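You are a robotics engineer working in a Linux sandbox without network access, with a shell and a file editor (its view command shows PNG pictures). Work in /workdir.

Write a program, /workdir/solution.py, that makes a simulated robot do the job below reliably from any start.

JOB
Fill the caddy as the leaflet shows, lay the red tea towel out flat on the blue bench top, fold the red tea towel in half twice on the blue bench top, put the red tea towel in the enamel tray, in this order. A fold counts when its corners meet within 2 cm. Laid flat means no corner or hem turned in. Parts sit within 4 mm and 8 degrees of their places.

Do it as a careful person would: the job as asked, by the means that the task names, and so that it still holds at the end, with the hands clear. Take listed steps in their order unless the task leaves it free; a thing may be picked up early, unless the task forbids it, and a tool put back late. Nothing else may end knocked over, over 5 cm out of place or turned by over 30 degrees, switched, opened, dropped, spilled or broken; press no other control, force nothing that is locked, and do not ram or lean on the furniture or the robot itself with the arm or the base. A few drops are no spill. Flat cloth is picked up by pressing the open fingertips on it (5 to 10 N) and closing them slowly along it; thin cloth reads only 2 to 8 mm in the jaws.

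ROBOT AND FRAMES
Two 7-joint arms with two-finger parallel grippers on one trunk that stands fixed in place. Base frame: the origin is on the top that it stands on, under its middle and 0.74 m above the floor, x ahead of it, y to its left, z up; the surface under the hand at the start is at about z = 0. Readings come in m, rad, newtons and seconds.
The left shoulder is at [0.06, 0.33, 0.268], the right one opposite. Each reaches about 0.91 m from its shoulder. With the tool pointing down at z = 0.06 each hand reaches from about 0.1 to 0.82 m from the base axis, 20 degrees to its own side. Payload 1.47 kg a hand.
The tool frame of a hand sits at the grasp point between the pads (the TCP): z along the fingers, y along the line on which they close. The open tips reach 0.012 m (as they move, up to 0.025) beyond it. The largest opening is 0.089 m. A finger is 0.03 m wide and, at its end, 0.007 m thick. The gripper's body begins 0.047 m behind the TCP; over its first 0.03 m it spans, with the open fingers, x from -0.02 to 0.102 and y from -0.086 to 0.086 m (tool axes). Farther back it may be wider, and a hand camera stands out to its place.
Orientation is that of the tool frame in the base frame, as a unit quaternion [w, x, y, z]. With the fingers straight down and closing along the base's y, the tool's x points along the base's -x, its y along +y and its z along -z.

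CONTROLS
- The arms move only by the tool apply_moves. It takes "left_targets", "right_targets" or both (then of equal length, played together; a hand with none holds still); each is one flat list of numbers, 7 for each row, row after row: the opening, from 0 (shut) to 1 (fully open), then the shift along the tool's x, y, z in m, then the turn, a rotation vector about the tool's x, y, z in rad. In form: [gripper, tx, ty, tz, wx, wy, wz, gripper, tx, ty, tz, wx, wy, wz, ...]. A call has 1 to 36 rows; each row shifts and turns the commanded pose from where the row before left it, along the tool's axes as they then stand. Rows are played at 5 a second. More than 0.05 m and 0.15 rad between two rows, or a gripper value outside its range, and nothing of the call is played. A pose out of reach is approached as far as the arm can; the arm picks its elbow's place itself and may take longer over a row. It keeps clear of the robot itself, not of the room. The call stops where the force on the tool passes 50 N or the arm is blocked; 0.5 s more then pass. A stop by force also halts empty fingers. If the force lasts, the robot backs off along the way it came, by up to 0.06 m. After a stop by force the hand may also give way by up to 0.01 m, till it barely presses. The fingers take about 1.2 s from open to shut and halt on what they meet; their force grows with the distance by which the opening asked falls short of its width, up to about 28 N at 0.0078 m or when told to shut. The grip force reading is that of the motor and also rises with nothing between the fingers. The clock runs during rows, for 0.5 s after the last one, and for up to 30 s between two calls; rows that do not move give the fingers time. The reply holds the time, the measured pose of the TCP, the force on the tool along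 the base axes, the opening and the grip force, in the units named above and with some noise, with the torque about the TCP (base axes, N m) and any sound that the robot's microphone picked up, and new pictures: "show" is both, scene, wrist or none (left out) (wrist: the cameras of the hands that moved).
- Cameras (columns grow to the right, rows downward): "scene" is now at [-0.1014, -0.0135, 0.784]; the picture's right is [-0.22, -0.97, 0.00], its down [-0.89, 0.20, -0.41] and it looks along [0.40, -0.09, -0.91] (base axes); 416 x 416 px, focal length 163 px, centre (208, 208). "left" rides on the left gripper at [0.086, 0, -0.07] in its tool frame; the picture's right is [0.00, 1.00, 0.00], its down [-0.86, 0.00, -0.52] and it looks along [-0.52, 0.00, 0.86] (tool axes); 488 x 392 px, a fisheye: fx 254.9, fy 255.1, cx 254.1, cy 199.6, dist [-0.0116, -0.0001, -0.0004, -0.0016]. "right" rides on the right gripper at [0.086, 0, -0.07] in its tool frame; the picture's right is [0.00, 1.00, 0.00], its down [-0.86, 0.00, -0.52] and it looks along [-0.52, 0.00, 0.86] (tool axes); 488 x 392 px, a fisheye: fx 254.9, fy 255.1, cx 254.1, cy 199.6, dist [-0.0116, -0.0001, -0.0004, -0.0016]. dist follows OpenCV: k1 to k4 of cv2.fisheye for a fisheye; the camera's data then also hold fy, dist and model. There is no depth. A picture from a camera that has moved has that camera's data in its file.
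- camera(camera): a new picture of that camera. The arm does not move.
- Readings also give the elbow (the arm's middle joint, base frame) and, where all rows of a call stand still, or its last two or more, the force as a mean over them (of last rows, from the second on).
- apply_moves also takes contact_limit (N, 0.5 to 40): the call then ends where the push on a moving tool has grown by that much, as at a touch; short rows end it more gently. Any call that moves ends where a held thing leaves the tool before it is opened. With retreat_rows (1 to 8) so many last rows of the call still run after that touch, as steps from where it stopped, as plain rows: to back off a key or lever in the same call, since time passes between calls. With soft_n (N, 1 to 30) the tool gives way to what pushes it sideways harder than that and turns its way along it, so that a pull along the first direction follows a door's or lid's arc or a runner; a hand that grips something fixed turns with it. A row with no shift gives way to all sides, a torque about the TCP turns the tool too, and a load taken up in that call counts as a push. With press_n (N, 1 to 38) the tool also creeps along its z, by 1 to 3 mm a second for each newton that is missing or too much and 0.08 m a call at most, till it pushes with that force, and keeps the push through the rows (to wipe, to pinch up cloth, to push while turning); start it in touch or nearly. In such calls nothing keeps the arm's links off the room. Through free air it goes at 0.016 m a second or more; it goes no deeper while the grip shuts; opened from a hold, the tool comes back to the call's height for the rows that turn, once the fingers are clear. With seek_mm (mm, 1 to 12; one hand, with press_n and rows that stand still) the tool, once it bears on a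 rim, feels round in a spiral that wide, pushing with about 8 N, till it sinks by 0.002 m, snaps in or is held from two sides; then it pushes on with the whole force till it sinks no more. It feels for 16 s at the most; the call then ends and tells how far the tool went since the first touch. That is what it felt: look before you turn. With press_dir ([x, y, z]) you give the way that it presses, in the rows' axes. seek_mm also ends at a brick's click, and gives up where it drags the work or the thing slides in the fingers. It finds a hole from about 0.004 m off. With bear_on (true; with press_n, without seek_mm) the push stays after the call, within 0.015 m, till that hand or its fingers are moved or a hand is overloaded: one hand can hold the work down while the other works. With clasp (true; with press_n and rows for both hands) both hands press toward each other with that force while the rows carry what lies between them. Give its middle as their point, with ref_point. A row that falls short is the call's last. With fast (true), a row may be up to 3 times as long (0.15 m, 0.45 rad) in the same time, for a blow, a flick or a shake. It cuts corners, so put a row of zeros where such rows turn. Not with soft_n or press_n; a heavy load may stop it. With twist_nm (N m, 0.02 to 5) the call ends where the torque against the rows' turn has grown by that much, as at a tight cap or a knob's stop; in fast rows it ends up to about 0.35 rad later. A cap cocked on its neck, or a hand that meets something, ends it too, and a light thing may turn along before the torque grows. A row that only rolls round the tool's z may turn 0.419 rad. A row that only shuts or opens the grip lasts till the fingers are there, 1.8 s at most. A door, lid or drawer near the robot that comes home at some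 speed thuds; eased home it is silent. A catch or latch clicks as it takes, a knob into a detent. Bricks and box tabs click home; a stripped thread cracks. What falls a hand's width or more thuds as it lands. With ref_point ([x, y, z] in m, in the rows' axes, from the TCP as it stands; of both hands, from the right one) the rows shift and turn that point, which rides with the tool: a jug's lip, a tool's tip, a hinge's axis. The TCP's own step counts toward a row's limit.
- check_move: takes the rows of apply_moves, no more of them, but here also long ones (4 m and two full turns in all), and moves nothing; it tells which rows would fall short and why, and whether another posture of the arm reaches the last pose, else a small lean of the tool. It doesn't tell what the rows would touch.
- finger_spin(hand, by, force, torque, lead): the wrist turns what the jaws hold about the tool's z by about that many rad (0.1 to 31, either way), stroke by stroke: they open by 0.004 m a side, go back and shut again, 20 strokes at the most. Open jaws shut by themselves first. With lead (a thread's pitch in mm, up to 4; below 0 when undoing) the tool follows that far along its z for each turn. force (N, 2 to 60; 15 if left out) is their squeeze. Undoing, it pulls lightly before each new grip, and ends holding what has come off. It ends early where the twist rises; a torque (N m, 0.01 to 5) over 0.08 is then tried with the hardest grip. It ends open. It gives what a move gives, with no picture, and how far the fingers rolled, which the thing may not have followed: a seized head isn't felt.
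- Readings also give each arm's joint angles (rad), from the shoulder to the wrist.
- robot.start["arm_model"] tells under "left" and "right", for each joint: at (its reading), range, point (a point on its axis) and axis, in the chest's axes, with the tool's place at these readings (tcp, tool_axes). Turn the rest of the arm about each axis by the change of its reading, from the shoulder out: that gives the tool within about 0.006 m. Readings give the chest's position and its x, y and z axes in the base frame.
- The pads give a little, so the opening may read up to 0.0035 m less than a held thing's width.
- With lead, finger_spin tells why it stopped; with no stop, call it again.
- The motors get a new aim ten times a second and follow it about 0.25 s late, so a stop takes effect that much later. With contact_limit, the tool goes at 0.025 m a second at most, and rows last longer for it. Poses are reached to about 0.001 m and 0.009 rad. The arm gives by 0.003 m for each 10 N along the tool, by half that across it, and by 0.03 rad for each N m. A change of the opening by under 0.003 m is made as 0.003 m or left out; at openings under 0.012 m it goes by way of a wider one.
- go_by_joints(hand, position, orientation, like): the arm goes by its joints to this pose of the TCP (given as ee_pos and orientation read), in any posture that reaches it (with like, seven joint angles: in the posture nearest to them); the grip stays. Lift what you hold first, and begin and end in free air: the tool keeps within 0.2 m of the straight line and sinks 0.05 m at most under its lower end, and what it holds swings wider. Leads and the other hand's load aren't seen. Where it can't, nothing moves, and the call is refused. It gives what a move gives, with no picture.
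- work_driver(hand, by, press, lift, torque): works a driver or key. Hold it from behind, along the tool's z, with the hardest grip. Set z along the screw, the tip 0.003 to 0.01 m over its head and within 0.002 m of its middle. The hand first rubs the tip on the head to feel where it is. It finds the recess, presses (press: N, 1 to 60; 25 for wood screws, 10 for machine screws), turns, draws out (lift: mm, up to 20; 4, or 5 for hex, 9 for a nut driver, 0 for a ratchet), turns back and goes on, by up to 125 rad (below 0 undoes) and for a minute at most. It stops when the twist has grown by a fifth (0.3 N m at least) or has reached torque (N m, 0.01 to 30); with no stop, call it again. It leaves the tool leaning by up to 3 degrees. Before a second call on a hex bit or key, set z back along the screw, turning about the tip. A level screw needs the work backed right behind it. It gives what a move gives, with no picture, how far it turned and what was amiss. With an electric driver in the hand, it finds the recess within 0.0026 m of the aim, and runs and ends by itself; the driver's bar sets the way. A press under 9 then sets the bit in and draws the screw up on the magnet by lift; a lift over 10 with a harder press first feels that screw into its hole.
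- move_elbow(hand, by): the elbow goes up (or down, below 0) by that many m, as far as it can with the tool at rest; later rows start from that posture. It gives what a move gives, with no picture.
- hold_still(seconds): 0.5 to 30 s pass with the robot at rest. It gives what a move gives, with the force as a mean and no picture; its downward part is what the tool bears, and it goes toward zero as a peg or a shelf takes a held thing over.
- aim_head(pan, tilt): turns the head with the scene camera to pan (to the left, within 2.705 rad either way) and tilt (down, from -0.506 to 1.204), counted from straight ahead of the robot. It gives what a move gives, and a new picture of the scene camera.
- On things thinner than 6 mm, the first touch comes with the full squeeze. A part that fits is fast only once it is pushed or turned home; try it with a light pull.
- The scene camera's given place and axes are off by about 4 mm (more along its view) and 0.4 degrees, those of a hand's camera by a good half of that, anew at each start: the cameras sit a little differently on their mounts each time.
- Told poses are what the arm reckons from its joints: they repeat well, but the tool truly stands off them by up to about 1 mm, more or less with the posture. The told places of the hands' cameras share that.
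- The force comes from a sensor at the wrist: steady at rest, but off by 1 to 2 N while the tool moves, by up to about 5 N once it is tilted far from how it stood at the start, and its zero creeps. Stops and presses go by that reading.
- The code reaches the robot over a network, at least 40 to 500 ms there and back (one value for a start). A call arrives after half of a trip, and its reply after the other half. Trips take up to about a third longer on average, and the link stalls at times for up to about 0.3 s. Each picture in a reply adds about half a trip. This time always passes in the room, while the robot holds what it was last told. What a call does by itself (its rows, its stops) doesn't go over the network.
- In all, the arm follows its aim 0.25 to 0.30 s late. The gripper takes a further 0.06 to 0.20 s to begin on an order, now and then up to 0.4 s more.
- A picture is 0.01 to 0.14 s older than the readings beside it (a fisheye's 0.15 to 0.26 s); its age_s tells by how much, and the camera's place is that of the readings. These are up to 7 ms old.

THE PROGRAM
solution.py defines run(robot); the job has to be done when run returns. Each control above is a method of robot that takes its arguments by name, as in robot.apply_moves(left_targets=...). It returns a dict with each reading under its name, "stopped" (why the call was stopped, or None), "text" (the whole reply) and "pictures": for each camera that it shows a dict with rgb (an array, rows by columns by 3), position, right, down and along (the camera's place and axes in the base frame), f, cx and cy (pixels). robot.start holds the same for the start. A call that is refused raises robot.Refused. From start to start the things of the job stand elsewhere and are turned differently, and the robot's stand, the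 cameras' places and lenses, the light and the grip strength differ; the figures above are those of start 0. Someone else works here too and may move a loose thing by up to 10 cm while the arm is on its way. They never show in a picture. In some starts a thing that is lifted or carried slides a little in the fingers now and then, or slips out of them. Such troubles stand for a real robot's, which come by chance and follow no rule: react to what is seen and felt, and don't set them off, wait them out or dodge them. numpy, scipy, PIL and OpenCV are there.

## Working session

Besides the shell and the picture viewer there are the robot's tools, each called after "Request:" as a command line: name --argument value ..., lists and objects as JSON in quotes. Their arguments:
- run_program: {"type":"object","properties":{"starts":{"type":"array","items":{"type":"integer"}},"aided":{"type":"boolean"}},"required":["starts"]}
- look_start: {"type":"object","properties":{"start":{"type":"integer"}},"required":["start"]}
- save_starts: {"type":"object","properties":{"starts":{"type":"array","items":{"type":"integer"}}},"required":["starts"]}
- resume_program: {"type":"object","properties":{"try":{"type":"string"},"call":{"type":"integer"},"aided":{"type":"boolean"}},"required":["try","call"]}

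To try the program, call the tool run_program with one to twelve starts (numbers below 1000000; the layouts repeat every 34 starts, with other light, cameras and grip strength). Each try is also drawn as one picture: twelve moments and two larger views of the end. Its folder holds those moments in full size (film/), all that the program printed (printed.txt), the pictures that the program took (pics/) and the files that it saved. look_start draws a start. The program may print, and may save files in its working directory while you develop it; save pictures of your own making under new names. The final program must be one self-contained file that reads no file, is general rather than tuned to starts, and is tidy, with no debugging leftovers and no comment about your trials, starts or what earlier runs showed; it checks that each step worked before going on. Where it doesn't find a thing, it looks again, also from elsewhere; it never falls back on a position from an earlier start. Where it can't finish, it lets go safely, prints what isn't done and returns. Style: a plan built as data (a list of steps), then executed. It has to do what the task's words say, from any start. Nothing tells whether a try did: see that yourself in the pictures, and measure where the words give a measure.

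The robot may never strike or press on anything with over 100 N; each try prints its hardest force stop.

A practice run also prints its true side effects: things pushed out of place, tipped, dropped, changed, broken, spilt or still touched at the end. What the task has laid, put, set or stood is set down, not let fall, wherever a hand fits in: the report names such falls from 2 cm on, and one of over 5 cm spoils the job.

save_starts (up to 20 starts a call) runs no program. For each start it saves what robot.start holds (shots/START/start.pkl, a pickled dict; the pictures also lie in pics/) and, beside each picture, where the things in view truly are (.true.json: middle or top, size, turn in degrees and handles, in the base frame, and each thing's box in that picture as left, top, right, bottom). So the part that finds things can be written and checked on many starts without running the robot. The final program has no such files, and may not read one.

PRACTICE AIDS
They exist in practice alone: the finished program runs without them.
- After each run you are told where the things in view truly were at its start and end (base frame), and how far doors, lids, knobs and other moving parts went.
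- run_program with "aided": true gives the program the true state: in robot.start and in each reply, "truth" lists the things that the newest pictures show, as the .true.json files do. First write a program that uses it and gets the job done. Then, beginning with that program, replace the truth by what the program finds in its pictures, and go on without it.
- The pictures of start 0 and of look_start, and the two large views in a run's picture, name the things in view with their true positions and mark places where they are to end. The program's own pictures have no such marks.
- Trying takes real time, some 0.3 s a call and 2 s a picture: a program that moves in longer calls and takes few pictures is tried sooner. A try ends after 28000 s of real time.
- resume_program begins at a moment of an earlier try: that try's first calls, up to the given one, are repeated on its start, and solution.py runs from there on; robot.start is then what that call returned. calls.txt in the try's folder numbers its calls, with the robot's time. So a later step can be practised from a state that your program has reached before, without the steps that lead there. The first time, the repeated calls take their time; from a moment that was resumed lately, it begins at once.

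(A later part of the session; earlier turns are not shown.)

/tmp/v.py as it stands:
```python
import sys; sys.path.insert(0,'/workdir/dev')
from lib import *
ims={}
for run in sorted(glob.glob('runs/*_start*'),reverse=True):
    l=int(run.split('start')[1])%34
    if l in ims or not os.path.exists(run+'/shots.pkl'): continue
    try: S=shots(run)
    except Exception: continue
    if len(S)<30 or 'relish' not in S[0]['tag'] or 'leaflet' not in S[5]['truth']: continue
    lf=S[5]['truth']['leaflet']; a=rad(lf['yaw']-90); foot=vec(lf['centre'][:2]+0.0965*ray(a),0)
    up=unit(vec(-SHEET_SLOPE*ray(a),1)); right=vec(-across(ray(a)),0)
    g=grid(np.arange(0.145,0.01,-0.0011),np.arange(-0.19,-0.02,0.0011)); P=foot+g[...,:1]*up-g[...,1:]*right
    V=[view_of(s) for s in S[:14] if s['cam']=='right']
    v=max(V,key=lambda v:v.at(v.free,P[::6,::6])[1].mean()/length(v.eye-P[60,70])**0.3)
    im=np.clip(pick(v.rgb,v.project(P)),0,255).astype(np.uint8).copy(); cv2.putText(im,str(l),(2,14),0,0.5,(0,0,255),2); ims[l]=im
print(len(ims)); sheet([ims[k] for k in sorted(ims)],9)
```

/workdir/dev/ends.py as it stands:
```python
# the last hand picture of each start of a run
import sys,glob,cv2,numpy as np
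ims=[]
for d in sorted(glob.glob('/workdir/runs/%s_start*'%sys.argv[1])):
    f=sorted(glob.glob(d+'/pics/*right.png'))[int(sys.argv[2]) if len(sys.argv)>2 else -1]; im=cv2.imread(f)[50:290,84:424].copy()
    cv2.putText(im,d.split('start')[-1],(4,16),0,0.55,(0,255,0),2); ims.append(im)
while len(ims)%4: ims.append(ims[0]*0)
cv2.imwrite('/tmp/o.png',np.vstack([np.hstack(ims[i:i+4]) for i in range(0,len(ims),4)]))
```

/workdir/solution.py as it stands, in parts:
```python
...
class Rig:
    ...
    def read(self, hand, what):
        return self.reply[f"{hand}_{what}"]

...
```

Request:
run_program --starts '[464,465,466,467,468,469,470,471,472,473,474,475]' --aided true

```text
start 464: the program ran to its end; ended at 448 s after 234 calls; force stops 0; side effects: none; picture: runs/117_start464/film.png
truly, at the start (base frame, m): sauce caddy middle [0.486, -0.68, 0.017], turned 96.0 degrees; tomato sauce bottle middle [0.325, -0.511, 0.065], turned 99.0 degrees; mustard bottle middle [0.198, -0.696, 0.065], turned -95.0 degrees; relish bottle middle [0.299, -0.854, 0.065], turned -66.0 degrees; salt pot middle [0.273, -0.634, 0.035], turned 9.0 degrees; pepper pot middle [0.188, -0.564, 0.035], turned 50.0 degrees; herb pot middle [0.372, -0.714, 0.035], turned -103.0 degrees; red tea towel middle [0.353, -0.287, 0.003], its own corners [[0.426, -0.247, 0.002], [0.172, -0.081, 0.004], [0.342, -0.312, 0.002], [0.529, -0.493, 0.003]], 72% lying open; blue bench top top [0.24, -0.3, 0.0], turned 90.0 degrees; towel tray top [0.395, 0.045, 0.004], turned 90.0 degrees; leaflet middle [0.017, -0.692, 0.133], turned 94.0 degrees; enamel tray middle [0.395, 0.045, 0.015], turned 90.0 degrees
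truly, at the end (base frame, m): sauce caddy middle [0.486, -0.68, 0.017], turned 96.0 degrees; relish bottle middle [0.449, -0.619, 0.073], turned -58.0 degrees; herb pot middle [0.51, -0.615, 0.043], turned 51.0 degrees; red tea towel middle [0.403, 0.047, 0.008], its own corners [[0.513, 0.119, 0.006], [0.515, 0.118, 0.005], [0.508, 0.12, 0.011], [0.511, 0.116, 0.008]], 26% lying open; blue bench top top [0.24, -0.3, 0.0], turned 90.0 degrees; towel tray top [0.395, 0.045, 0.004], turned 90.0 degrees; enamel tray middle [0.395, 0.045, 0.015], turned 90.0 degrees
The caddy is filled, and the towel lies folded in the tray.

start 465: the program ran to its end; ended at 515 s after 287 calls; force stops 0; side effects: none; picture: runs/117_start465/film.png
truly, at the start (base frame, m): sauce caddy middle [0.453, -0.595, 0.017], turned 93.0 degrees; tomato sauce bottle middle [0.202, -0.586, 0.065], turned -147.0 degrees; mustard bottle middle [0.162, -0.73, 0.065], turned 142.0 degrees; relish bottle middle [0.291, -0.811, 0.065], turned -20.0 degrees; salt pot middle [0.172, -0.481, 0.035], turned -77.0 degrees; pepper pot middle [0.322, -0.703, 0.035], turned -148.0 degrees; herb pot middle [0.313, -0.601, 0.035], turned 117.0 degrees; red tea towel middle [0.367, -0.245, 0.003], its own corners [[0.44, -0.205, 0.002], [0.185, -0.039, 0.004], [0.356, -0.27, 0.002], [0.544, -0.451, 0.003]], 72% lying open; blue bench top top [0.19, -0.25, 0.0], turned 90.0 degrees; towel tray top [0.345, 0.095, 0.004], turned 90.0 degrees; leaflet middle [0.009, -0.67, 0.133], turned 93.0 degrees; enamel tray middle [0.345, 0.095, 0.015], turned 90.0 degrees
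truly, at the end (base frame, m): sauce caddy middle [0.453, -0.595, 0.017], turned 93.0 degrees; mustard bottle middle [0.423, -0.597, 0.073], turned 145.0 degrees; relish bottle middle [0.42, -0.534, 0.073], turned -17.0 degrees; pepper pot middle [0.486, -0.593, 0.043], turned -130.0 degrees; herb pot middle [0.482, -0.53, 0.043], turned 180.0 degrees; red tea towel middle [0.352, 0.098, 0.008], its own corners [[0.468, 0.162, 0.006], [0.457, 0.169, 0.005], [0.465, 0.165, 0.01], [0.471, 0.168, 0.008]], 27% lying open; blue bench top top [0.19, -0.25, 0.0], turned 90.0 degrees; towel tray top [0.345, 0.095, 0.004], turned 90.0 degrees; enamel tray middle [0.345, 0.095, 0.015], turned 90.0 degrees
The caddy is filled, and the towel lies folded in the tray.

start 466: the program ran to its end; ended at 516 s after 259 calls; force stops 0; side effects: none; picture: runs/117_start466/film.png
truly, at the start (base frame, m): sauce caddy middle [0.506, -0.698, 0.017], turned 100.0 degrees; tomato sauce bottle middle [0.302, -0.566, 0.065], turned 69.0 degrees; mustard bottle middle [0.324, -0.673, 0.065], turned -17.0 degrees; relish bottle middle [0.23, -0.699, 0.065], turned -88.0 degrees; salt pot middle [0.336, -0.824, 0.035], turned 26.0 degrees; pepper pot middle [0.38, -0.532, 0.035], turned 92.0 degrees; herb pot middle [0.385, -0.7, 0.035], turned 99.0 degrees; red tea towel middle [0.417, -0.307, 0.003], its own corners [[0.49, -0.268, 0.002], [0.238, -0.099, 0.004], [0.405, -0.332, 0.002], [0.591, -0.515, 0.004]], 72% lying open; blue bench top top [0.24, -0.3, 0.0], turned 90.0 degrees; towel tray top [0.395, 0.045, 0.004], turned 90.0 degrees; leaflet middle [0.077, -0.672, 0.133], turned 93.0 degrees; enamel tray middle [0.395, 0.045, 0.015], turned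 90.0 degrees
truly, at the end (base frame, m): sauce caddy middle [0.506, -0.698, 0.017], turned 100.0 degrees; relish bottle middle [0.465, -0.643, 0.073], turned -93.0 degrees; herb pot middle [0.526, -0.631, 0.043], turned -116.0 degrees; red tea towel middle [0.402, 0.047, 0.008], its own corners [[0.513, 0.115, 0.007], [0.514, 0.116, 0.005], [0.51, 0.122, 0.01], [0.517, 0.117, 0.008]], 27% lying open; blue bench top top [0.24, -0.3, 0.0], turned 90.0 degrees; towel tray top [0.395, 0.045, 0.004], turned 90.0 degrees; enamel tray middle [0.395, 0.045, 0.015], turned 90.0 degrees
The caddy is filled, and the towel lies folded in the tray.

start 467: the program ran to its end; ended at 486 s after 256 calls; force stops 0; side effects: none; picture: runs/117_start467/film.png
truly, at the start (base frame, m): sauce caddy middle [0.474, -0.631, 0.017], turned 93.0 degrees; tomato sauce bottle middle [0.3, -0.563, 0.065], turned -99.0 degrees; mustard bottle middle [0.231, -0.774, 0.065], turned 67.0 degrees; relish bottle middle [0.239, -0.671, 0.065], turned -179.0 degrees; salt pot middle [0.46, -0.838, 0.035], turned -87.0 degrees; pepper pot middle [0.319, -0.66, 0.035], turned -77.0 degrees; herb pot middle [0.202, -0.607, 0.035], turned -31.0 degrees; red tea towel middle [0.378, -0.324, 0.004], its own corners [[0.453, -0.278, 0.002], [0.191, -0.125, 0.004], [0.364, -0.351, 0.002], [0.559, -0.526, 0.003]], 73% lying open; blue bench top top [0.24, -0.3, 0.0], turned 90.0 degrees; towel tray top [0.395, 0.045, 0.004], turned 90.0 degrees; leaflet middle [0.037, -0.758, 0.133], turned 82.0 degrees; enamel tray middle [0.395, 0.045, 0.015], turned 90.0 degrees
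truly, at the end (base frame, m): sauce caddy middle [0.479, -0.631, 0.017], turned 93.0 degrees; mustard bottle middle [0.449, -0.634, 0.073], turned 69.0 degrees; relish bottle middle [0.446, -0.57, 0.073], turned 154.0 degrees; herb pot middle [0.508, -0.566, 0.043], turned -29.0 degrees; red tea towel middle [0.401, 0.048, 0.009], its own corners [[0.516, 0.119, 0.007], [0.515, 0.121, 0.005], [0.51, 0.117, 0.01], [0.511, 0.115, 0.008]], 27% lying open; blue bench top top [0.24, -0.3, 0.0], turned 90.0 degrees; towel tray top [0.395, 0.045, 0.004], turned 90.0 degrees; enamel tray middle [0.395, 0.045, 0.015], turned 90.0 degrees
The caddy is filled, and the towel lies folded in the tray.

start 468: the program ran to its end; ended at 550 s after 278 calls; force stops 0; side effects: none; picture: runs/117_start468/film.png
truly, at the start (base frame, m): sauce caddy middle [0.511, -0.732, 0.017], turned 105.0 degrees; tomato sauce bottle middle [0.26, -0.848, 0.065], turned 163.0 degrees; mustard bottle middle [0.287, -0.609, 0.065], turned -92.0 degrees; relish bottle middle [0.287, -0.698, 0.065], turned -125.0 degrees; salt pot middle [0.285, -0.788, 0.035], turned -90.0 degrees; pepper pot middle [0.359, -0.525, 0.035], turned -151.0 degrees; herb pot middle [0.218, -0.783, 0.035], turned 45.0 degrees; red tea towel middle [0.389, -0.293, 0.003], its own corners [[0.459, -0.25, 0.002], [0.196, -0.099, 0.004], [0.379, -0.319, 0.002], [0.577, -0.49, 0.003]], 72% lying open; blue bench top top [0.24, -0.3, 0.0], turned 90.0 degrees; towel tray top [0.395, 0.045, 0.004], turned 90.0 degrees; leaflet middle [0.039, -0.713, 0.133], turned 80.0 degrees; enamel tray middle [0.395, 0.045, 0.015], turned 90.0 degrees
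truly, at the end (base frame, m): sauce caddy middle [0.511, -0.737, 0.017], turned 101.0 degrees; red tea towel middle [0.403, 0.047, 0.009], its own corners [[0.515, 0.109, 0.006], [0.513, 0.112, 0.005], [0.518, 0.117, 0.009], [0.52, 0.117, 0.007]], 27% lying open; blue bench top top [0.24, -0.3, 0.0], turned 90.0 degrees; towel tray top [0.395, 0.045, 0.004], turned 90.0 degrees; enamel tray middle [0.395, 0.045, 0.015], turned 90.0 degrees
The caddy is filled, and the towel lies folded in the tray.

start 469: the program ran to its end; ended at 517 s after 242 calls; force stops 0; side effects: none; picture: runs/117_start469/film.png
truly, at the start (base frame, m): sauce caddy middle [0.499, -0.637, 0.017], turned 89.0 degrees; tomato sauce bottle middle [0.315, -0.773, 0.065], turned -156.0 degrees; mustard bottle middle [0.371, -0.523, 0.065], turned -89.0 degrees; relish bottle middle [0.264, -0.573, 0.065], turned 73.0 degrees; salt pot middle [0.392, -0.683, 0.035], turned -166.0 degrees; pepper pot middle [0.356, -0.585, 0.035], turned 9.0 degrees; herb pot middle [0.247, -0.7, 0.035], turned 15.0 degrees; red tea towel middle [0.315, -0.289, 0.003], its own corners [[0.385, -0.246, 0.002], [0.124, -0.092, 0.004], [0.304, -0.314, 0.002], [0.5, -0.487, 0.004]], 72% lying open; blue bench top top [0.24, -0.3, 0.0], turned 90.0 degrees; towel tray top [0.395, 0.045, 0.004], turned 90.0 degrees; leaflet middle [0.069, -0.643, 0.133], turned 102.0 degrees; enamel tray middle [0.395, 0.045, 0.015], turned 90.0 degrees
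truly, at the end (base frame, m): sauce caddy middle [0.498, -0.637, 0.017], turned 89.0 degrees; mustard bottle middle [0.467, -0.637, 0.073], turned -90.0 degrees; relish bottle middle [0.467, -0.575, 0.073], turned 72.0 degrees; pepper pot middle [0.53, -0.637, 0.043], turned -36.0 degrees; herb pot middle [0.531, -0.574, 0.043], turned 15.0 degrees; red tea towel middle [0.406, 0.047, 0.008], its own corners [[0.518, 0.12, 0.007], [0.518, 0.118, 0.005], [0.513, 0.119, 0.01], [0.515, 0.121, 0.008]], 26% lying open; blue bench top top [0.24, -0.3, 0.0], turned 90.0 degrees; towel tray top [0.395, 0.045, 0.004], turned 90.0 degrees; enamel tray middle [0.395, 0.045, 0.015], turned 90.0 degrees
The caddy is filled, and the towel lies folded in the tray.

start 470: the program ran to its end; ended at 479 s after 242 calls; force stops 0; side effects: none; picture: runs/117_start470/film.png
truly, at the start (base frame, m): sauce caddy middle [0.49, -0.637, 0.017], turned 95.0 degrees; tomato sauce bottle middle [0.285, -0.61, 0.065], turned -142.0 degrees; mustard bottle middle [0.362, -0.716, 0.065], turned -14.0 degrees; relish bottle middle [0.287, -0.695, 0.065], turned -72.0 degrees; salt pot middle [0.402, -0.806, 0.035], turned 136.0 degrees; pepper pot middle [0.305, -0.512, 0.035], turned -87.0 degrees; herb pot middle [0.374, -0.585, 0.035], turned -122.0 degrees; red tea towel middle [0.373, -0.308, 0.003], its own corners [[0.445, -0.269, 0.002], [0.19, -0.104, 0.004], [0.361, -0.333, 0.002], [0.551, -0.513, 0.004]], 72% lying open; blue bench top top [0.24, -0.3, 0.0], turned 90.0 degrees; towel tray top [0.395, 0.045, 0.004], turned 90.0 degrees; leaflet middle [0.072, -0.689, 0.133], turned 81.0 degrees; enamel tray middle [0.395, 0.045, 0.015], turned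 90.0 degrees
truly, at the end (base frame, m): sauce caddy middle [0.49, -0.637, 0.017], turned 95.0 degrees; mustard bottle middle [0.461, -0.642, 0.073], turned -9.0 degrees; relish bottle middle [0.454, -0.579, 0.073], turned -96.0 degrees; herb pot middle [0.516, -0.572, 0.043], turned 18.0 degrees; red tea towel middle [0.4, 0.046, 0.008], its own corners [[0.514, 0.11, 0.007], [0.515, 0.113, 0.005], [0.51, 0.116, 0.009], [0.512, 0.114, 0.008]], 27% lying open; blue bench top top [0.24, -0.3, 0.0], turned 90.0 degrees; towel tray top [0.395, 0.045, 0.004], turned 90.0 degrees; enamel tray middle [0.395, 0.045, 0.015], turned 90.0 degrees
The caddy is filled, and the towel lies folded in the tray.

start 471: the program ran to its end; ended at 509 s after 266 calls; force stops 0; side effects: none; picture: runs/117_start471/film.png
truly, at the start (base frame, m): sauce caddy middle [0.47, -0.767, 0.017], turned 97.0 degrees; tomato sauce bottle middle [0.312, -0.599, 0.065], turned 175.0 degrees; mustard bottle middle [0.34, -0.731, 0.065], turned 67.0 degrees; relish bottle middle [0.268, -0.766, 0.065], turned -162.0 degrees; salt pot middle [0.19, -0.567, 0.035], turned 131.0 degrees; pepper pot middle [0.412, -0.597, 0.035], turned -53.0 degrees; herb pot middle [0.237, -0.688, 0.035], turned -180.0 degrees; red tea towel middle [0.381, -0.293, 0.003], its own corners [[0.452, -0.25, 0.002], [0.188, -0.098, 0.004], [0.37, -0.319, 0.002], [0.569, -0.489, 0.004]], 72% lying open; blue bench top top [0.24, -0.3, 0.0], turned 90.0 degrees; towel tray top [0.395, 0.045, 0.004], turned 90.0 degrees; leaflet middle [0.049, -0.667, 0.133], turned 92.0 degrees; enamel tray middle [0.395, 0.045, 0.015], turned 90.0 degrees
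truly, at the end (base frame, m): red tea towel middle [0.404, 0.045, 0.008], its own corners [[0.517, 0.107, 0.006], [0.516, 0.111, 0.005], [0.515, 0.116, 0.009], [0.517, 0.113, 0.008]], 27% lying open; blue bench top top [0.24, -0.3, 0.0], turned 90.0 degrees; towel tray top [0.395, 0.045, 0.004], turned 90.0 degrees; enamel tray middle [0.395, 0.045, 0.015], turned 90.0 degrees
The caddy is filled, and the towel lies folded in the tray.

start 472: the program ran to its end; ended at 512 s after 253 calls; force stops 0; side effects: none; picture: runs/117_start472/film.png
truly, at the start (base frame, m): sauce caddy middle [0.513, -0.635, 0.017], turned 94.0 degrees; tomato sauce bottle middle [0.349, -0.544, 0.065], turned -131.0 degrees; mustard bottle middle [0.248, -0.613, 0.065], turned 166.0 degrees; relish bottle middle [0.283, -0.691, 0.065], turned -81.0 degrees; salt pot middle [0.432, -0.825, 0.035], turned 125.0 degrees; pepper pot middle [0.366, -0.624, 0.035], turned -82.0 degrees; herb pot middle [0.382, -0.702, 0.035], turned 155.0 degrees; red tea towel middle [0.377, -0.287, 0.003], its own corners [[0.45, -0.245, 0.002], [0.192, -0.085, 0.004], [0.365, -0.313, 0.002], [0.557, -0.491, 0.004]], 72% lying open; blue bench top top [0.24, -0.3, 0.0], turned 90.0 degrees; towel tray top [0.395, 0.045, 0.004], turned 90.0 degrees; leaflet middle [0.087, -0.652, 0.133], turned 91.0 degrees; enamel tray middle [0.395, 0.045, 0.015], turned 90.0 degrees
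truly, at the end (base frame, m): sauce caddy middle [0.512, -0.635, 0.017], turned 94.0 degrees; mustard bottle middle [0.48, -0.636, 0.073], turned 169.0 degrees; relish bottle middle [0.477, -0.574, 0.073], turned -77.0 degrees; herb pot middle [0.539, -0.571, 0.043], turned -155.0 degrees; red tea towel middle [0.407, 0.048, 0.008], its own corners [[0.52, 0.124, 0.007], [0.518, 0.119, 0.005], [0.509, 0.124, 0.01], [0.514, 0.126, 0.008]], 27% lying open; blue bench top top [0.24, -0.3, 0.0], turned 90.0 degrees; towel tray top [0.395, 0.045, 0.004], turned 90.0 degrees; enamel tray middle [0.395, 0.045, 0.015], turned 90.0 degrees
The caddy is filled, and the towel lies folded in the tray.

start 473: the program ran to its end; ended at 507 s after 247 calls; force stops 0; side effects: none; picture: runs/117_start473/film.png
truly, at the start (base frame, m): sauce caddy middle [0.505, -0.561, 0.017], turned -89.0 degrees; tomato sauce bottle middle [0.211, -0.416, 0.065], turned 37.0 degrees; mustard bottle middle [0.316, -0.62, 0.065], turned 16.0 degrees; relish bottle middle [0.288, -0.76, 0.065], turned -115.0 degrees; salt pot middle [0.207, -0.592, 0.035], turned -42.0 degrees; pepper pot middle [0.348, -0.471, 0.035], turned -27.0 degrees; herb pot middle [0.432, -0.73, 0.035], turned 42.0 degrees; red tea towel middle [0.393, -0.234, 0.003], its own corners [[0.461, -0.189, 0.002], [0.194, -0.046, 0.004], [0.382, -0.26, 0.002], [0.587, -0.424, 0.004]], 72% lying open; blue bench top top [0.24, -0.2, 0.0], turned 90.0 degrees; towel tray top [0.395, 0.145, 0.004], turned 90.0 degrees; leaflet middle [0.04, -0.653, 0.133], turned 99.0 degrees; enamel tray middle [0.395, 0.145, 0.015], turned 90.0 degrees
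truly, at the end (base frame, m): sauce caddy middle [0.507, -0.557, 0.017], turned -90.0 degrees; red tea towel middle [0.413, 0.149, 0.008], its own corners [[0.527, 0.219, 0.007], [0.525, 0.22, 0.005], [0.524, 0.216, 0.009], [0.526, 0.214, 0.008]], 27% lying open; blue bench top top [0.24, -0.2, 0.0], turned 90.0 degrees; towel tray top [0.395, 0.145, 0.004], turned 90.0 degrees; enamel tray middle [0.395, 0.145, 0.015], turned 90.0 degrees
The caddy is filled, and the towel lies folded in the tray.

start 474: the program ran to its end; ended at 555 s after 260 calls; force stops 0; side effects: none; picture: runs/117_start474/film.png
truly, at the start (base frame, m): sauce caddy middle [0.501, -0.638, 0.017], turned 90.0 degrees; tomato sauce bottle middle [0.247, -0.515, 0.065], turned 20.0 degrees; mustard bottle middle [0.402, -0.686, 0.065], turned -178.0 degrees; relish bottle middle [0.34, -0.618, 0.065], turned -113.0 degrees; salt pot middle [0.278, -0.8, 0.035], turned -22.0 degrees; pepper pot middle [0.201, -0.439, 0.035], turned -4.0 degrees; herb pot middle [0.207, -0.75, 0.035], turned 31.0 degrees; red tea towel middle [0.4, -0.298, 0.003], its own corners [[0.471, -0.256, 0.002], [0.21, -0.101, 0.004], [0.388, -0.324, 0.002], [0.585, -0.497, 0.004]], 72% lying open; blue bench top top [0.24, -0.3, 0.0], turned 90.0 degrees; towel tray top [0.395, 0.045, 0.004], turned 90.0 degrees; leaflet middle [0.036, -0.633, 0.133], turned 98.0 degrees; enamel tray middle [0.395, 0.045, 0.015], turned 90.0 degrees
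truly, at the end (base frame, m): sauce caddy middle [0.501, -0.637, 0.017], turned 89.0 degrees; mustard bottle middle [0.471, -0.638, 0.073], turned 180.0 degrees; relish bottle middle [0.473, -0.575, 0.073], turned -114.0 degrees; herb pot middle [0.533, -0.577, 0.043], turned 31.0 degrees; red tea towel middle [0.403, 0.048, 0.008], its own corners [[0.517, 0.117, 0.007], [0.517, 0.117, 0.005], [0.514, 0.116, 0.01], [0.52, 0.117, 0.008]], 27% lying open; blue bench top top [0.24, -0.3, 0.0], turned 90.0 degrees; towel tray top [0.395, 0.045, 0.004], turned 90.0 degrees; enamel tray middle [0.395, 0.045, 0.015], turned 90.0 degrees
The caddy is filled, and the towel lies folded in the tray.

start 475: the program ran to its end; ended at 507 s after 257 calls; force stops 0; side effects: none; picture: runs/117_start475/film.png
truly, at the start (base frame, m): sauce caddy middle [0.447, -0.584, 0.017], turned -82.0 degrees; tomato sauce bottle middle [0.321, -0.472, 0.065], turned 178.0 degrees; mustard bottle middle [0.151, -0.745, 0.065], turned 73.0 degrees; relish bottle middle [0.19, -0.51, 0.065], turned 12.0 degrees; salt pot middle [0.336, -0.675, 0.035], turned -154.0 degrees; pepper pot middle [0.329, -0.77, 0.035], turned 120.0 degrees; herb pot middle [0.304, -0.558, 0.035], turned -167.0 degrees; red tea towel middle [0.334, -0.239, 0.003], its own corners [[0.406, -0.197, 0.002], [0.146, -0.04, 0.005], [0.322, -0.265, 0.002], [0.517, -0.44, 0.004]], 72% lying open; blue bench top top [0.19, -0.25, 0.0], turned 90.0 degrees; towel tray top [0.345, 0.095, 0.004], turned 90.0 degrees; leaflet middle [-0.013, -0.648, 0.133], turned 96.0 degrees; enamel tray middle [0.345, 0.095, 0.015], turned 90.0 degrees
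truly, at the end (base frame, m): sauce caddy middle [0.449, -0.58, 0.017], turned -84.0 degrees; tomato sauce bottle middle [0.472, -0.515, 0.073], turned 170.0 degrees; mustard bottle middle [0.478, -0.579, 0.073], turned 80.0 degrees; salt pot middle [0.41, -0.52, 0.043], turned -178.0 degrees; pepper pot middle [0.417, -0.584, 0.043], turned 95.0 degrees; red tea towel middle [0.356, 0.097, 0.008], its own corners [[0.469, 0.164, 0.007], [0.471, 0.164, 0.005], [0.46, 0.173, 0.01], [0.466, 0.169, 0.008]], 27% lying open; blue bench top top [0.19, -0.25, 0.0], turned 90.0 degrees; towel tray top [0.345, 0.095, 0.004], turned 90.0 degrees; enamel tray middle [0.345, 0.095, 0.015], turned 90.0 degrees
The caddy is filled, and the towel lies folded in the tray.
```

```bash
cd /workdir && python3 dev/sum.py 117 | cut -c1-230; python3 dev/ends.py 117; cp /tmp/o.png /tmp/e.png; sed -i 's/if l in ims or/if l!=22 or l in ims or/' /tmp/v.py; python3 /tmp/v.py; python3 -c "
import cv2,numpy as np
a=cv2.imread('/tmp/e.png'); b=cv2.imread('/tmp/o.png'); o=np.zeros((a.shape[0]+b.shape[0],max(a.shape[1],b.shape[1]),3),np.uint8); o[:a.shape[0],:a.shape[1]]=a; o[a.shape[0]:,:b.shape[1]]=b; cv2.imwrite('/tmp/o.png',o)"
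```

```text
464 | flat 1.0/0.005 n1 | short [-1 -1] | f1 [0 -3 2] [2 -1 2] | out -02,00 | f2 10 | end 9 top 0.04 rim ['-0.0197'] g 0.0043
465 | flat 1.0/0.009 n2 | short [1 6][-1 -3] | f1 [6 2 2] [-6 2 0] | out -06,-01,05,00 | f2 13 | end 14 top 0.024 rim ['-0.0203'] g 0.0039
466 | flat 1.0/0.014 n3 | short [-3 2] | f1 [1 0 2] [1 -2 1] | out 00,-01 | f2 9 | end 8 top 0.033 rim ['-0.0180'] g 0.0043
467 | flat 1.0/0.006 n1 | short [-2 -2] | f1 [2 1 1] [1 1 2] | out -01,05,02 | f2 9 | end 8 top 0.032 rim ['-0.0185'] g 0.0039
468 | flat 0.99/0.005 n2 | short [2 1] | f1 [5 0 2] [-2 2 1] | out -04,-01,03 | f2 11 | end 9 top 0.033 rim ['-0.0168'] g 0.0041
469 | flat 1.0/0.011 n1 | short [-2 -1] | f1 [-1 -1 2] [-4 1 1] | out -02,02 | f2 7 | end 7 top 0.031 rim ['-0.0187'] g 0.0046
470 | flat 1.0/0.005 n1 | short [-3 -0] | f1 [3 0 2] [1 3 2] | out -04,-00 | f2 7 | end 7 top 0.034 rim ['-0.0195'] g 0.0046
471 | flat 1.0/0.006 n2 | short [1 -0] | f1 [4 -1 2] [2 0 2] | out -01,04,01 | f2 9 | end 9 top 0.032 rim ['-0.0158'] g 0.004
472 | flat 1.0/0.004 n1 | short [-2 -0] | f1 [-5 2 2] [-3 2 3] | out -03,-01 | f2 9 | end 11 top 0.03 rim ['-0.0172'] g 0.004
473 | flat 1.0/0.005 n1 | short [-1 1] | f1 [0 2 2] [1 1 2] | out 02,03 | f2 9 | end 6 top 0.033 rim ['-0.0131'] g 0.004
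474 | flat 1.0/0.017 n2 | short [-1 -0] | f1 [0 0 2] [-1 -3 2] | out -02,00 | f2 8 | end 6 top 0.026 rim ['-0.0198'] g 0.0041
475 | flat 1.0/0.009 n1 | short [0 -2] | f1 [2 -2 4] [1 -1 1] | out 01,07,01 | f2 12 | end 15 top 0.034 rim ['-0.0147'] g 0.0041
1
```

View /tmp/o.png

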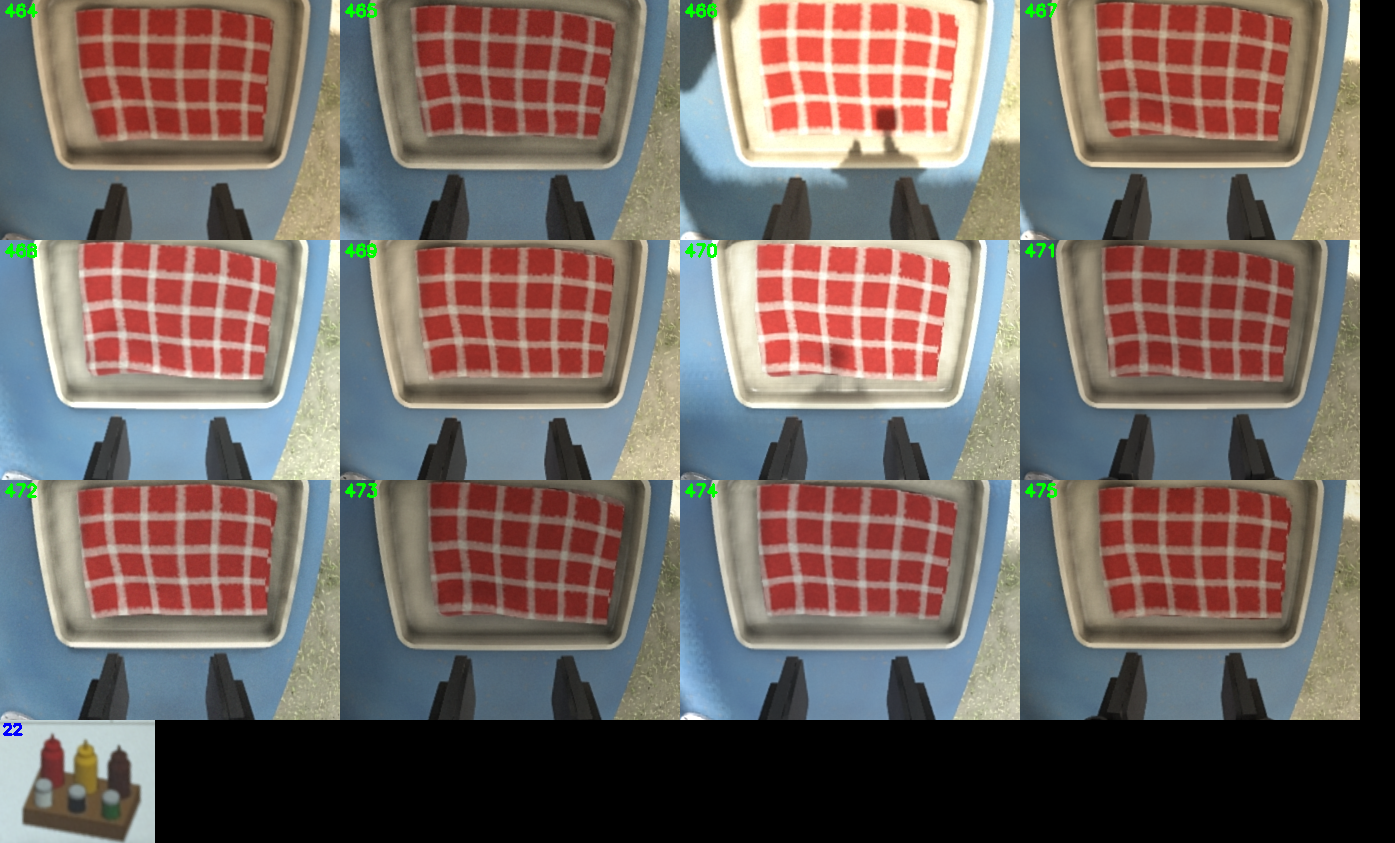

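```bash
cd /workdir; cat dev/build.sh; dev/build.sh; wc -l solution.py; python -c "import ast;ast.parse(open('solution.py').read())"; grep -n "log(\|note(\|peek(\|truth\|open(" solution.py | head
```

```text
#!/bin/bash
# build.sh 'line'...  : dev build with a custom run(); 'main' : the real run() with logging; no arguments: the final program
cd /workdir
if [ $# -eq 0 ]; then python3 dev/final.py; else
cat dev/src/[1-9]*.py > solution.py
{ echo; echo 'main=run'; echo 'def run(robot):'; echo '    robot=Spy(robot)'; echo '    try:'; for l in "$@"; do echo "        $l"; done; echo '    except Exception: log("CRASH",traceback.format_exc())'; } >> solution.py
fi; python3 -m py_compile solution.py
unused run
1602 lines; longest 120 ; over 120: 0
1601 solution.py
392:        red, green, blue = np.log(cv2.GaussianBlur(self.rgb, (0, 0), 0.7) + 12).transpose(2, 0, 1)
393:        self.tone = np.dstack([red - green, blue - green, (red + green + blue) / 3 - np.log(BENCH_COLOUR + 12).mean()])
```

```bash
cd /workdir; sed -n 1,420p solution.py
```

```text
"""Fill the sauce caddy, lay the tea towel flat, fold it twice and put it in the enamel tray.

Lengths are in metres and angles in radians, in the robot's base frame.
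"""
import re
from collections import namedtuple
from contextlib import suppress
from functools import partial
from itertools import cycle, islice, product

import cv2
import numpy as np
from scipy.optimize import least_squares
from scipy.spatial.distance import cdist
from scipy.spatial.transform import Rotation

rad = np.radians
LEFT, RIGHT = HANDS = ("left", "right")
OPEN = 0.089            # widest opening of the jaws
ELBOW_BACK = -0.075     # the elbows stay ahead of this x, clear of what stands behind the robot


class Failed(Exception):
    """A step cannot go on as planned."""


class Cramped(Failed):
    """An elbow would go too far back."""


# ---------------------------------------------------------------- geometry

def vec(*values):
    return np.hstack(values).astype(float)


def length(v):
    return float(np.linalg.norm(v))


def unit(v):
    return np.asarray(v, float) / length(v)


def heading(v):
    return float(np.arctan2(v[1], v[0]))


def ray(angle):
    return vec(np.cos(angle), np.sin(angle))


def turned(points, angle):
    c, s = np.cos(angle), np.sin(angle)
    return np.asarray(points, float) @ np.array([[c, s], [-s, c]])


def across(v):
    """The direction a quarter turn to the left of v."""
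    return vec(-v[1], v[0])


def wrap(angle):
    return (angle + np.pi) % (2 * np.pi) - np.pi


def spin(rotvec):
    return Rotation.from_rotvec(rotvec).as_matrix()


def rotvec_of(matrix):
    return Rotation.from_matrix(matrix).as_rotvec()


def at_height(points, z):
    points = np.asarray(points, float)
    return np.concatenate([points, np.broadcast_to(z, points.shape[:-1])[..., None]], -1)


def leaning(angle, toward):
    """The turn that leans the top of a thing toward a level direction."""
    return spin(angle * vec(across(toward), 0))


def down(yaw, lean=0.0, toward=None):
    """Tool axes with the fingers down and the camera toward yaw; the hand's top leans toward a direction."""
    c, s = np.cos(yaw), np.sin(yaw)
    return leaning(lean, ray(yaw) if toward is None else toward) @ np.array([[c, s, 0], [s, -c, 0], [0, 0, -1.0]])


def yaw_of(axes):
    return heading(axes[:2, 0] + across(axes[:2, 1]))


def lean_of(axes):
    """How far the hand's top leans toward its camera."""
    return -np.arcsin(axes[2, 0])


def tip_reach(width):
    """How far the fingertips stand beyond the TCP at this opening."""
    return 0.026 - 0.013 * (width / OPEN) ** 2.5


Pose = namedtuple("Pose", "point axes width", defaults=[None])


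def raised(pose, by):
    return pose._replace(point=pose.point + (0, 0, by))


def at_level(pose, z):
    return raised(pose, z - pose.point[2])


def by_tip(tip, axes, width=None):
    """The pose that puts the middle between the fingertips at a point."""
    return Pose(tip - tip_reach(width or 0) * axes[:, 2], axes, width)


def steps_needed(a, b, step, turn):
    return int(np.ceil(max(length(b.point - a.point) / step, length(rotvec_of(b.axes @ a.axes.T)) / turn, 1)))


def between(a, b, count):
    """Poses at even steps in a straight line, from after one pose up to another."""
    turn, width = rotvec_of(b.axes @ a.axes.T), a.width if b.width is None else b.width
    return [Pose(a.point + (b.point - a.point) * t, spin(turn * t) @ a.axes, width)
            for t in np.arange(1, count + 1) / count]


# ---------------------------------------------------------------- the robot

class Arm:
    """Kinematic model of one arm, to choose postures and to foresee where the links will go."""

    def __init__(self, start, hand):
        model, chest = start["arm_model"][hand], np.array(start["chest position"])
        self.zero, self.limits = np.array(model["at"]), np.array(model["range"])
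        self.axes = np.array([unit(axis) for axis in model["axis"]])
        self.points = np.array(model["point"]) + chest
        self.tool = Pose(np.array(model["tcp"]) + chest, np.array(model["tool_axes"]).T)
        self.base = self.points[0, :2]
        self.sign = 1 if hand == RIGHT else -1

    def links(self, joints):
        """The tool's pose, and a point and the axis of each joint."""
        turns = spin(self.axes * (joints - self.zero)[:, None])
        frame, shift, points, axes = np.eye(3), np.zeros(3), [], []
        for point, axis, turn in zip(self.points, self.axes, turns):
            points.append(frame @ point + shift)
            axes.append(frame @ axis)
            shift, frame = shift + frame @ (point - turn @ point), frame @ turn
        return Pose(frame @ self.tool.point + shift, frame @ self.tool.axes), np.array(points), np.array(axes)

    def solve(self, joints, pose, swing=None):
        """Joints for a pose, by least motion from the given ones; swing puts the elbow that far to the left."""
        side = vec(across(unit(pose.point[:2] - self.base)), 0)
        for _ in range(60):
            tool, points, axes = self.links(joints)
            error = vec(pose.point - tool.point, rotvec_of(pose.axes @ tool.axes.T))
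            jacobian = np.vstack([np.cross(axes, tool.point - points).T, axes.T])
            if swing is not None:
                error = vec(error, np.clip(swing - (points[3] - points[1]) @ side, -0.02, 0.02))
                jacobian = np.vstack([jacobian, vec(np.cross(axes[:3], points[3] - points[:3]) @ side, 0, 0, 0, 0)])
            if np.abs(error).max() < 5e-4:
                return joints
            step = jacobian.T @ np.linalg.solve(jacobian @ jacobian.T + 1e-4 * np.eye(len(error)), error)
            joints = joints + step * min(1, 0.25 / np.abs(step).max())
        return None

    def posture(self, pose, swing=0.0):
        """Joints for a pose with the elbow up, swung outward where it would stand too far back."""
        bearing = heading(pose.point[:2] - self.base)
        joints = vec(self.sign * bearing, 0.1, 0, 2.0, 0, 1.1, -self.sign * wrap(yaw_of(pose.axes) - bearing))
        for extra in np.arange(0, 0.13, 0.04):
            joints = self.solve(joints, pose, swing - np.sign(bearing) * extra)
            if not self.allows(joints, 0.05):
                return None
            if self.elbow_room(joints) > 0.02:
                return joints
        return None

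    def allows(self, joints, margin):
        return joints is not None and min(*(joints - self.limits[:, 0]), *(self.limits[:, 1] - joints)) > margin

    def elbow_room(self, joints):
        return self.links(joints)[1][3, 0] - ELBOW_BACK

    def room_along(self, poses, swing=0.0, margin=0.0):
        """The elbow's least room on a way through poses, from the posture at the first; -1 if the arm cannot go it."""
        joints, least = self.posture(poses[0], swing), 0.03
        for a, b in zip(poses, poses[1:]):
            for pose in between(a, b, steps_needed(a, b, 0.08, 0.4)):
                joints = None if joints is None else self.solve(joints, pose)
                if not self.allows(joints, margin):
                    return -1
                least = min(least, self.elbow_room(joints))
        return least

    def best_swing(self, poses):
        """The elbow's swing at a way's start that leaves it the most room on that way."""
        return max((0.0, 0.04, -0.04, 0.08, -0.08), key=partial(self.room_along, poses))

    def way_round(self, start, goal):
        """The poses by which to go straight to a goal, with the hand turning the way round that its wrist allows."""
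        bearings = [heading(pose.point[:2] - self.base) for pose in (start, goal)]
        yaws = [yaw_of(pose.axes) for pose in (start, goal)]
        turn = wrap(yaws[1] - bearings[1]) - wrap(yaws[0] - bearings[0]) + wrap(bearings[1] - bearings[0])
        half = Pose((start.point + goal.point) / 2, spin([0, 0, turn / 2]) @ start.axes, goal.width)
        return [half, goal] if abs(turn) > 2 else [goal]

    def way_up(self, pose):
        """The poses by which an empty hand rises clear and upright; near its base it stays low, for its elbow."""
        (x, y, z), axes, _ = pose
        top = max(z, 0.2 if length((x, y) - self.base) > 0.3 or y < -0.5 else 0.09)
        upright = down(yaw_of(axes), max(lean_of(axes), 0))
        return [Pose(vec(x, y, min(z + 0.06, top)), axes), Pose(vec(x, y, top), upright)]

    def balls(self, joints):
        """Centres and radii of balls that fill the arm and its hand."""
        tool, points, _ = self.links(joints)
        hand = tool.point + np.array([[0, 0, -0.27], [0, 0, -0.12], [0, -0.04, -0.07], [0, 0.04, -0.07],
                                      [0.03, 0, -0.12], [0.082, 0, -0.08]]) @ tool.axes.T
        rods = [(points[1], points[3], 0.055), (points[3], points[5], 0.05), (points[5], points[6], 0.05),
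                (*hand[0:2], 0.05), (*hand[2:4], 0.035), (*hand[4:6], 0.028)]
        return (np.vstack([np.linspace(a, b, 9) for a, b, _ in rods]), np.repeat([r for _, _, r in rods], 9))


class Rig:
    """The robot's controls, in terms of poses in the base frame."""

    def __init__(self, robot):
        self.robot, self.reply = robot, robot.start
        self.arms = {hand: Arm(robot.start, hand) for hand in HANDS}
        self.width = {hand: 0.0 if self.read(hand, "finger_force") > 5 else min(OPEN, self.read(hand, "gripper_width"))
                      for hand in HANDS}
        self.mount = {hand: np.zeros(6) for hand in HANDS}

    def read(self, hand, what):
        return self.reply[f"{hand}_{what}"]

    def pose(self, hand):
        w, x, y, z = self.read(hand, "orientation")
        return Pose(np.array(self.read(hand, "ee_pos")), Rotation.from_quat([x, y, z, w]).as_matrix(), self.width[hand])

    def look(self, hand):
        tool = self.pose(hand)._replace(width=self.read(hand, "gripper_width"))
        return View(self.robot.camera(camera=hand)["pictures"][hand], self.mount[hand], tool)

    def foresee(self, paths):
        """Refuse paths that are out of reach, or on which the arms would meet or an elbow would go too far back."""
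        joints = {hand: np.array(self.read(hand, "joint angles")) for hand in HANDS}
        count, rooms = len(next(iter(paths.values()))), []
        for index in [*range(0, count - 1, 2), count - 1]:
            for hand in paths:
                joints[hand] = self.arms[hand].solve(joints[hand], paths[hand][index])
                if joints[hand] is None:
                    raise Failed(f"a pose is out of the {hand} arm's reach")
            (a, ra), (b, rb) = (self.arms[hand].balls(joints[hand]) for hand in HANDS)
            rooms.append([(cdist(a, b) - ra[:, None] - rb).min(),
                          *(self.arms[hand].elbow_room(joints[hand]) for hand in paths)])
        meeting, *cramped = np.min(rooms, 0) < np.minimum(0, vec(rooms[0]) - 0.003)
        if meeting:
            raise Failed("the arms would meet")
        if any(cramped):
            raise Cramped("an elbow has no room for a move")

    def play(self, paths, **options):
        """Play one row between each two poses of each hand's path. With contact_limit, tells if it touched."""
        self.foresee(paths)
        rows = {hand: [vec(b.width / OPEN, a.axes.T @ (b.point - a.point), rotvec_of(a.axes.T @ b.axes))
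                       for a, b in zip(path, path[1:])] for hand, path in paths.items()}
        laden = any(map(self.holds, paths))
        for first in range(0, len(next(iter(rows.values()))), 36):
            targets = {f"{hand}_targets": vec(*rows[hand][first:first + 36]).tolist() for hand in rows}
            self.reply = self.robot.apply_moves(**targets, **options)
            self.width.update({hand: paths[hand][:first + 37][-1].width for hand in paths})
            stop = self.reply["stopped"]
            if stop and "left the tool" in stop and not laden:      # cloth that only clung to the fingers
                row = first + int(re.search(r"row (\d+)|$", stop)[1] or 1)
                return self.move({hand: path[row:] for hand, path in paths.items()}, **options)
            if stop and ("left the tool" in stop or not {"contact_limit", "seek_mm"} & set(options)):
                raise Failed(stop)
            if stop:
                return True
            if "out of reach" in self.reply["text"] or "meet the other arm" in self.reply["text"]:
                raise Failed("a pose is out of reach")
        return False

    def move(self, goals, step=0.04, turn=0.14, rest=0, **options):
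        """Take each hand through its poses in straight lines, after resting for some rows."""
        paths = {hand: [self.pose(hand)] * (1 + rest) for hand in goals}
        for poses in zip(*goals.values()):
            count = max(steps_needed(path[-1], pose, step, turn) for path, pose in zip(paths.values(), poses))
            for path, pose in zip(paths.values(), poses):
                path += between(path[-1], pose, count)
        return self.play(paths, **options)

    def shift(self, hands, offset, width=None, **options):
        poses = {hand: self.pose(hand) for hand in hands}
        return self.move({hand: [Pose(p.point + offset, p.axes, width)] for hand, p in poses.items()}, **options)

    def rise(self, hands, z, **options):
        """Move hands straight up or down to a height; they lean outward as they go if an elbow needs the room."""
        def goal(hand, lean):
            point, axes, _ = self.pose(hand)
            return Pose(vec(point[:2], z), leaning(lean, unit(point[:2] - self.arms[hand].base)) @ axes)

        for lean in (0, 0.2, 0.4):
            with suppress(Cramped):
                return self.move({hand: [goal(hand, lean)] for hand in hands}, **options)
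        return self.move({hand: [goal(hand, 0.6)] for hand in hands}, **options)

    def swing(self, hand, goal, **options):
        return self.move({hand: self.arms[hand].way_round(self.pose(hand), goal)}, **options)

    def travel(self, hand, goal, swing=0.0):
        """Take an empty hand through free air to a pose, with the arm in a known posture."""
        floor = max(0.12, min(goal.point[2], 0.2))
        if self.pose(hand).point[2] < floor - 0.01:
            self.rise([hand], floor)
        joints = self.arms[hand].posture(goal, swing)
        if joints is None:
            raise Failed(f"a pose is out of the {hand} arm's reach")
        x, y, z, w = Rotation.from_matrix(goal.axes).as_quat()
        try:
            self.reply = self.robot.go_by_joints(hand=hand, position=goal.point.tolist(),
                                                 orientation=[w, x, y, z], like=joints.tolist())
        except self.robot.Refused:
            self.swing(hand, Pose(goal.point, goal.axes))
        if self.reply["stopped"]:
            raise Failed(self.reply["stopped"])

    def holds(self, hand):
        """Whether shut jaws have something between them; on thin cloth their force reads low."""
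        width = self.read(hand, "gripper_width")
        return self.width[hand] == 0 and width > 0.001 and (width < 0.015 or self.read(hand, "finger_force") > 5)

    def withdraw(self, hand):
        self.move({hand: self.arms[hand].way_up(self.pose(hand))})

    def let_go(self, hands):
        """Lower whatever the hands hold till it rests, open them and lift them clear."""
        holding = [hand for hand in hands if self.holds(hand)]
        if holding:
            self.rise(holding, 0.028, step=0.01, contact_limit=3)
        for hand in hands:
            self.shift([hand], 0, width=min(self.read(hand, "gripper_width") + 0.02, OPEN))
            self.withdraw(hand)


# ---------------------------------------------------------------- pictures

BENCH_COLOUR = vec(95, 135, 170)
Colour = namedtuple("Colour", "middle spread")      # as tones: log red/green, log blue/green, log brightness
BENCH = Colour((-0.31, 0.2, -0.05), (0.06, 0.06, 0.35))


def grid(xs, ys):
    return np.stack(np.meshgrid(xs, ys, indexing="ij"), -1)


def circle(centre, radius, count=24):
    angles = np.arange(count) * 2 * np.pi / count
    return np.asarray(centre) + radius * np.stack([np.cos(angles), np.sin(angles)], -1)


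def pick(image, pixels):
    """The values of an image at any array of places."""
    flat = pixels.reshape(-1, 2).astype(np.float32)
    rows = np.resize(flat, (-(-len(flat) // 1024), 1024, 2))
    values = cv2.remap(image, rows, None, cv2.INTER_LINEAR, borderMode=cv2.BORDER_CONSTANT)
    return values.reshape(-1, *image.shape[2:])[:len(flat)].reshape(*pixels.shape[:-1], *image.shape[2:])


class View:
    """One picture of a hand's camera, with its colours balanced on the bench top.

    mount corrects the camera's told place: a shift and a turn in the camera's own axes.
    """

    def __init__(self, picture, mount, tool):
        self.picture, self.layers = picture, {}
        self.remount(mount)
        rgb = picture["rgb"].astype(np.float32)
        self.free = self._free_pixels(rgb, tool)
        pixels = self.project(at_height(grid(np.arange(0.1, 0.55, 0.01), np.arange(-0.9, 0.3, 0.01)), 0))
        colours = pick(rgb, pixels)[pick(self.free, pixels) > 0.5]
        bench = colours[(colours[:, 2] > 1.15 * colours[:, 0]) & (colours.max(1) < 250)]
        self.rgb = rgb * np.float32(BENCH_COLOUR / np.median(bench, 0) if len(bench) > 20 else 1)
        red, green, blue = np.log(cv2.GaussianBlur(self.rgb, (0, 0), 0.7) + 12).transpose(2, 0, 1)
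        self.tone = np.dstack([red - green, blue - green, (red + green + blue) / 3 - np.log(BENCH_COLOUR + 12).mean()])

    def _free_pixels(self, rgb, tool):
        """1 where the picture shows the room, 0 on the hand and outside the lens's circle."""
        free = (cv2.erode(cv2.dilate(rgb.max(2), np.ones((5, 5))), np.ones((13, 13))) > 6).astype(np.float32)
        half, tip = tool.width / 2, tip_reach(tool.width)
        for side in (-1, 1):
            finger = [(x, side * (half + y), z) for x in (-0.018, 0.018)
                      for y, z in ((-0.002, tip + 0.002), (0.01, tip + 0.002), (-0.002, -0.045), (0.05, -0.04))]
            pixels = self.project(tool.point + np.array(finger) @ tool.axes.T)
            cv2.fillConvexPoly(free, cv2.convexHull(pixels.astype(np.int32)), 0)
        free[int(self.project(tool.point - 0.038 * tool.axes[:, 2])[1]):] = 0
        return free

    def remount(self, mount):
        told = np.array([self.picture[key] for key in ("right", "down", "along")]).T
        self.eye, self.axes = np.array(self.picture["position"]) + told @ mount[:3], told @ spin(mount[3:])

    def project(self, points):
        x, y, z = np.moveaxis((points - self.eye) @ self.axes, -1, 0)
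        radius = np.hypot(x, y) + 1e-9
        angle = np.arctan2(radius, z)
        scale = angle * np.polyval([*self.picture["dist"][::-1], 1], np.minimum(angle, 1.6) ** 2) / radius
        return np.stack([self.picture["cx"] + self.picture["f"] * x * scale,
                         self.picture["cy"] + self.picture["fy"] * y * scale], -1)

    def like(self, colour):
        """For each pixel, 0 to 1, how well it has a colour."""
```

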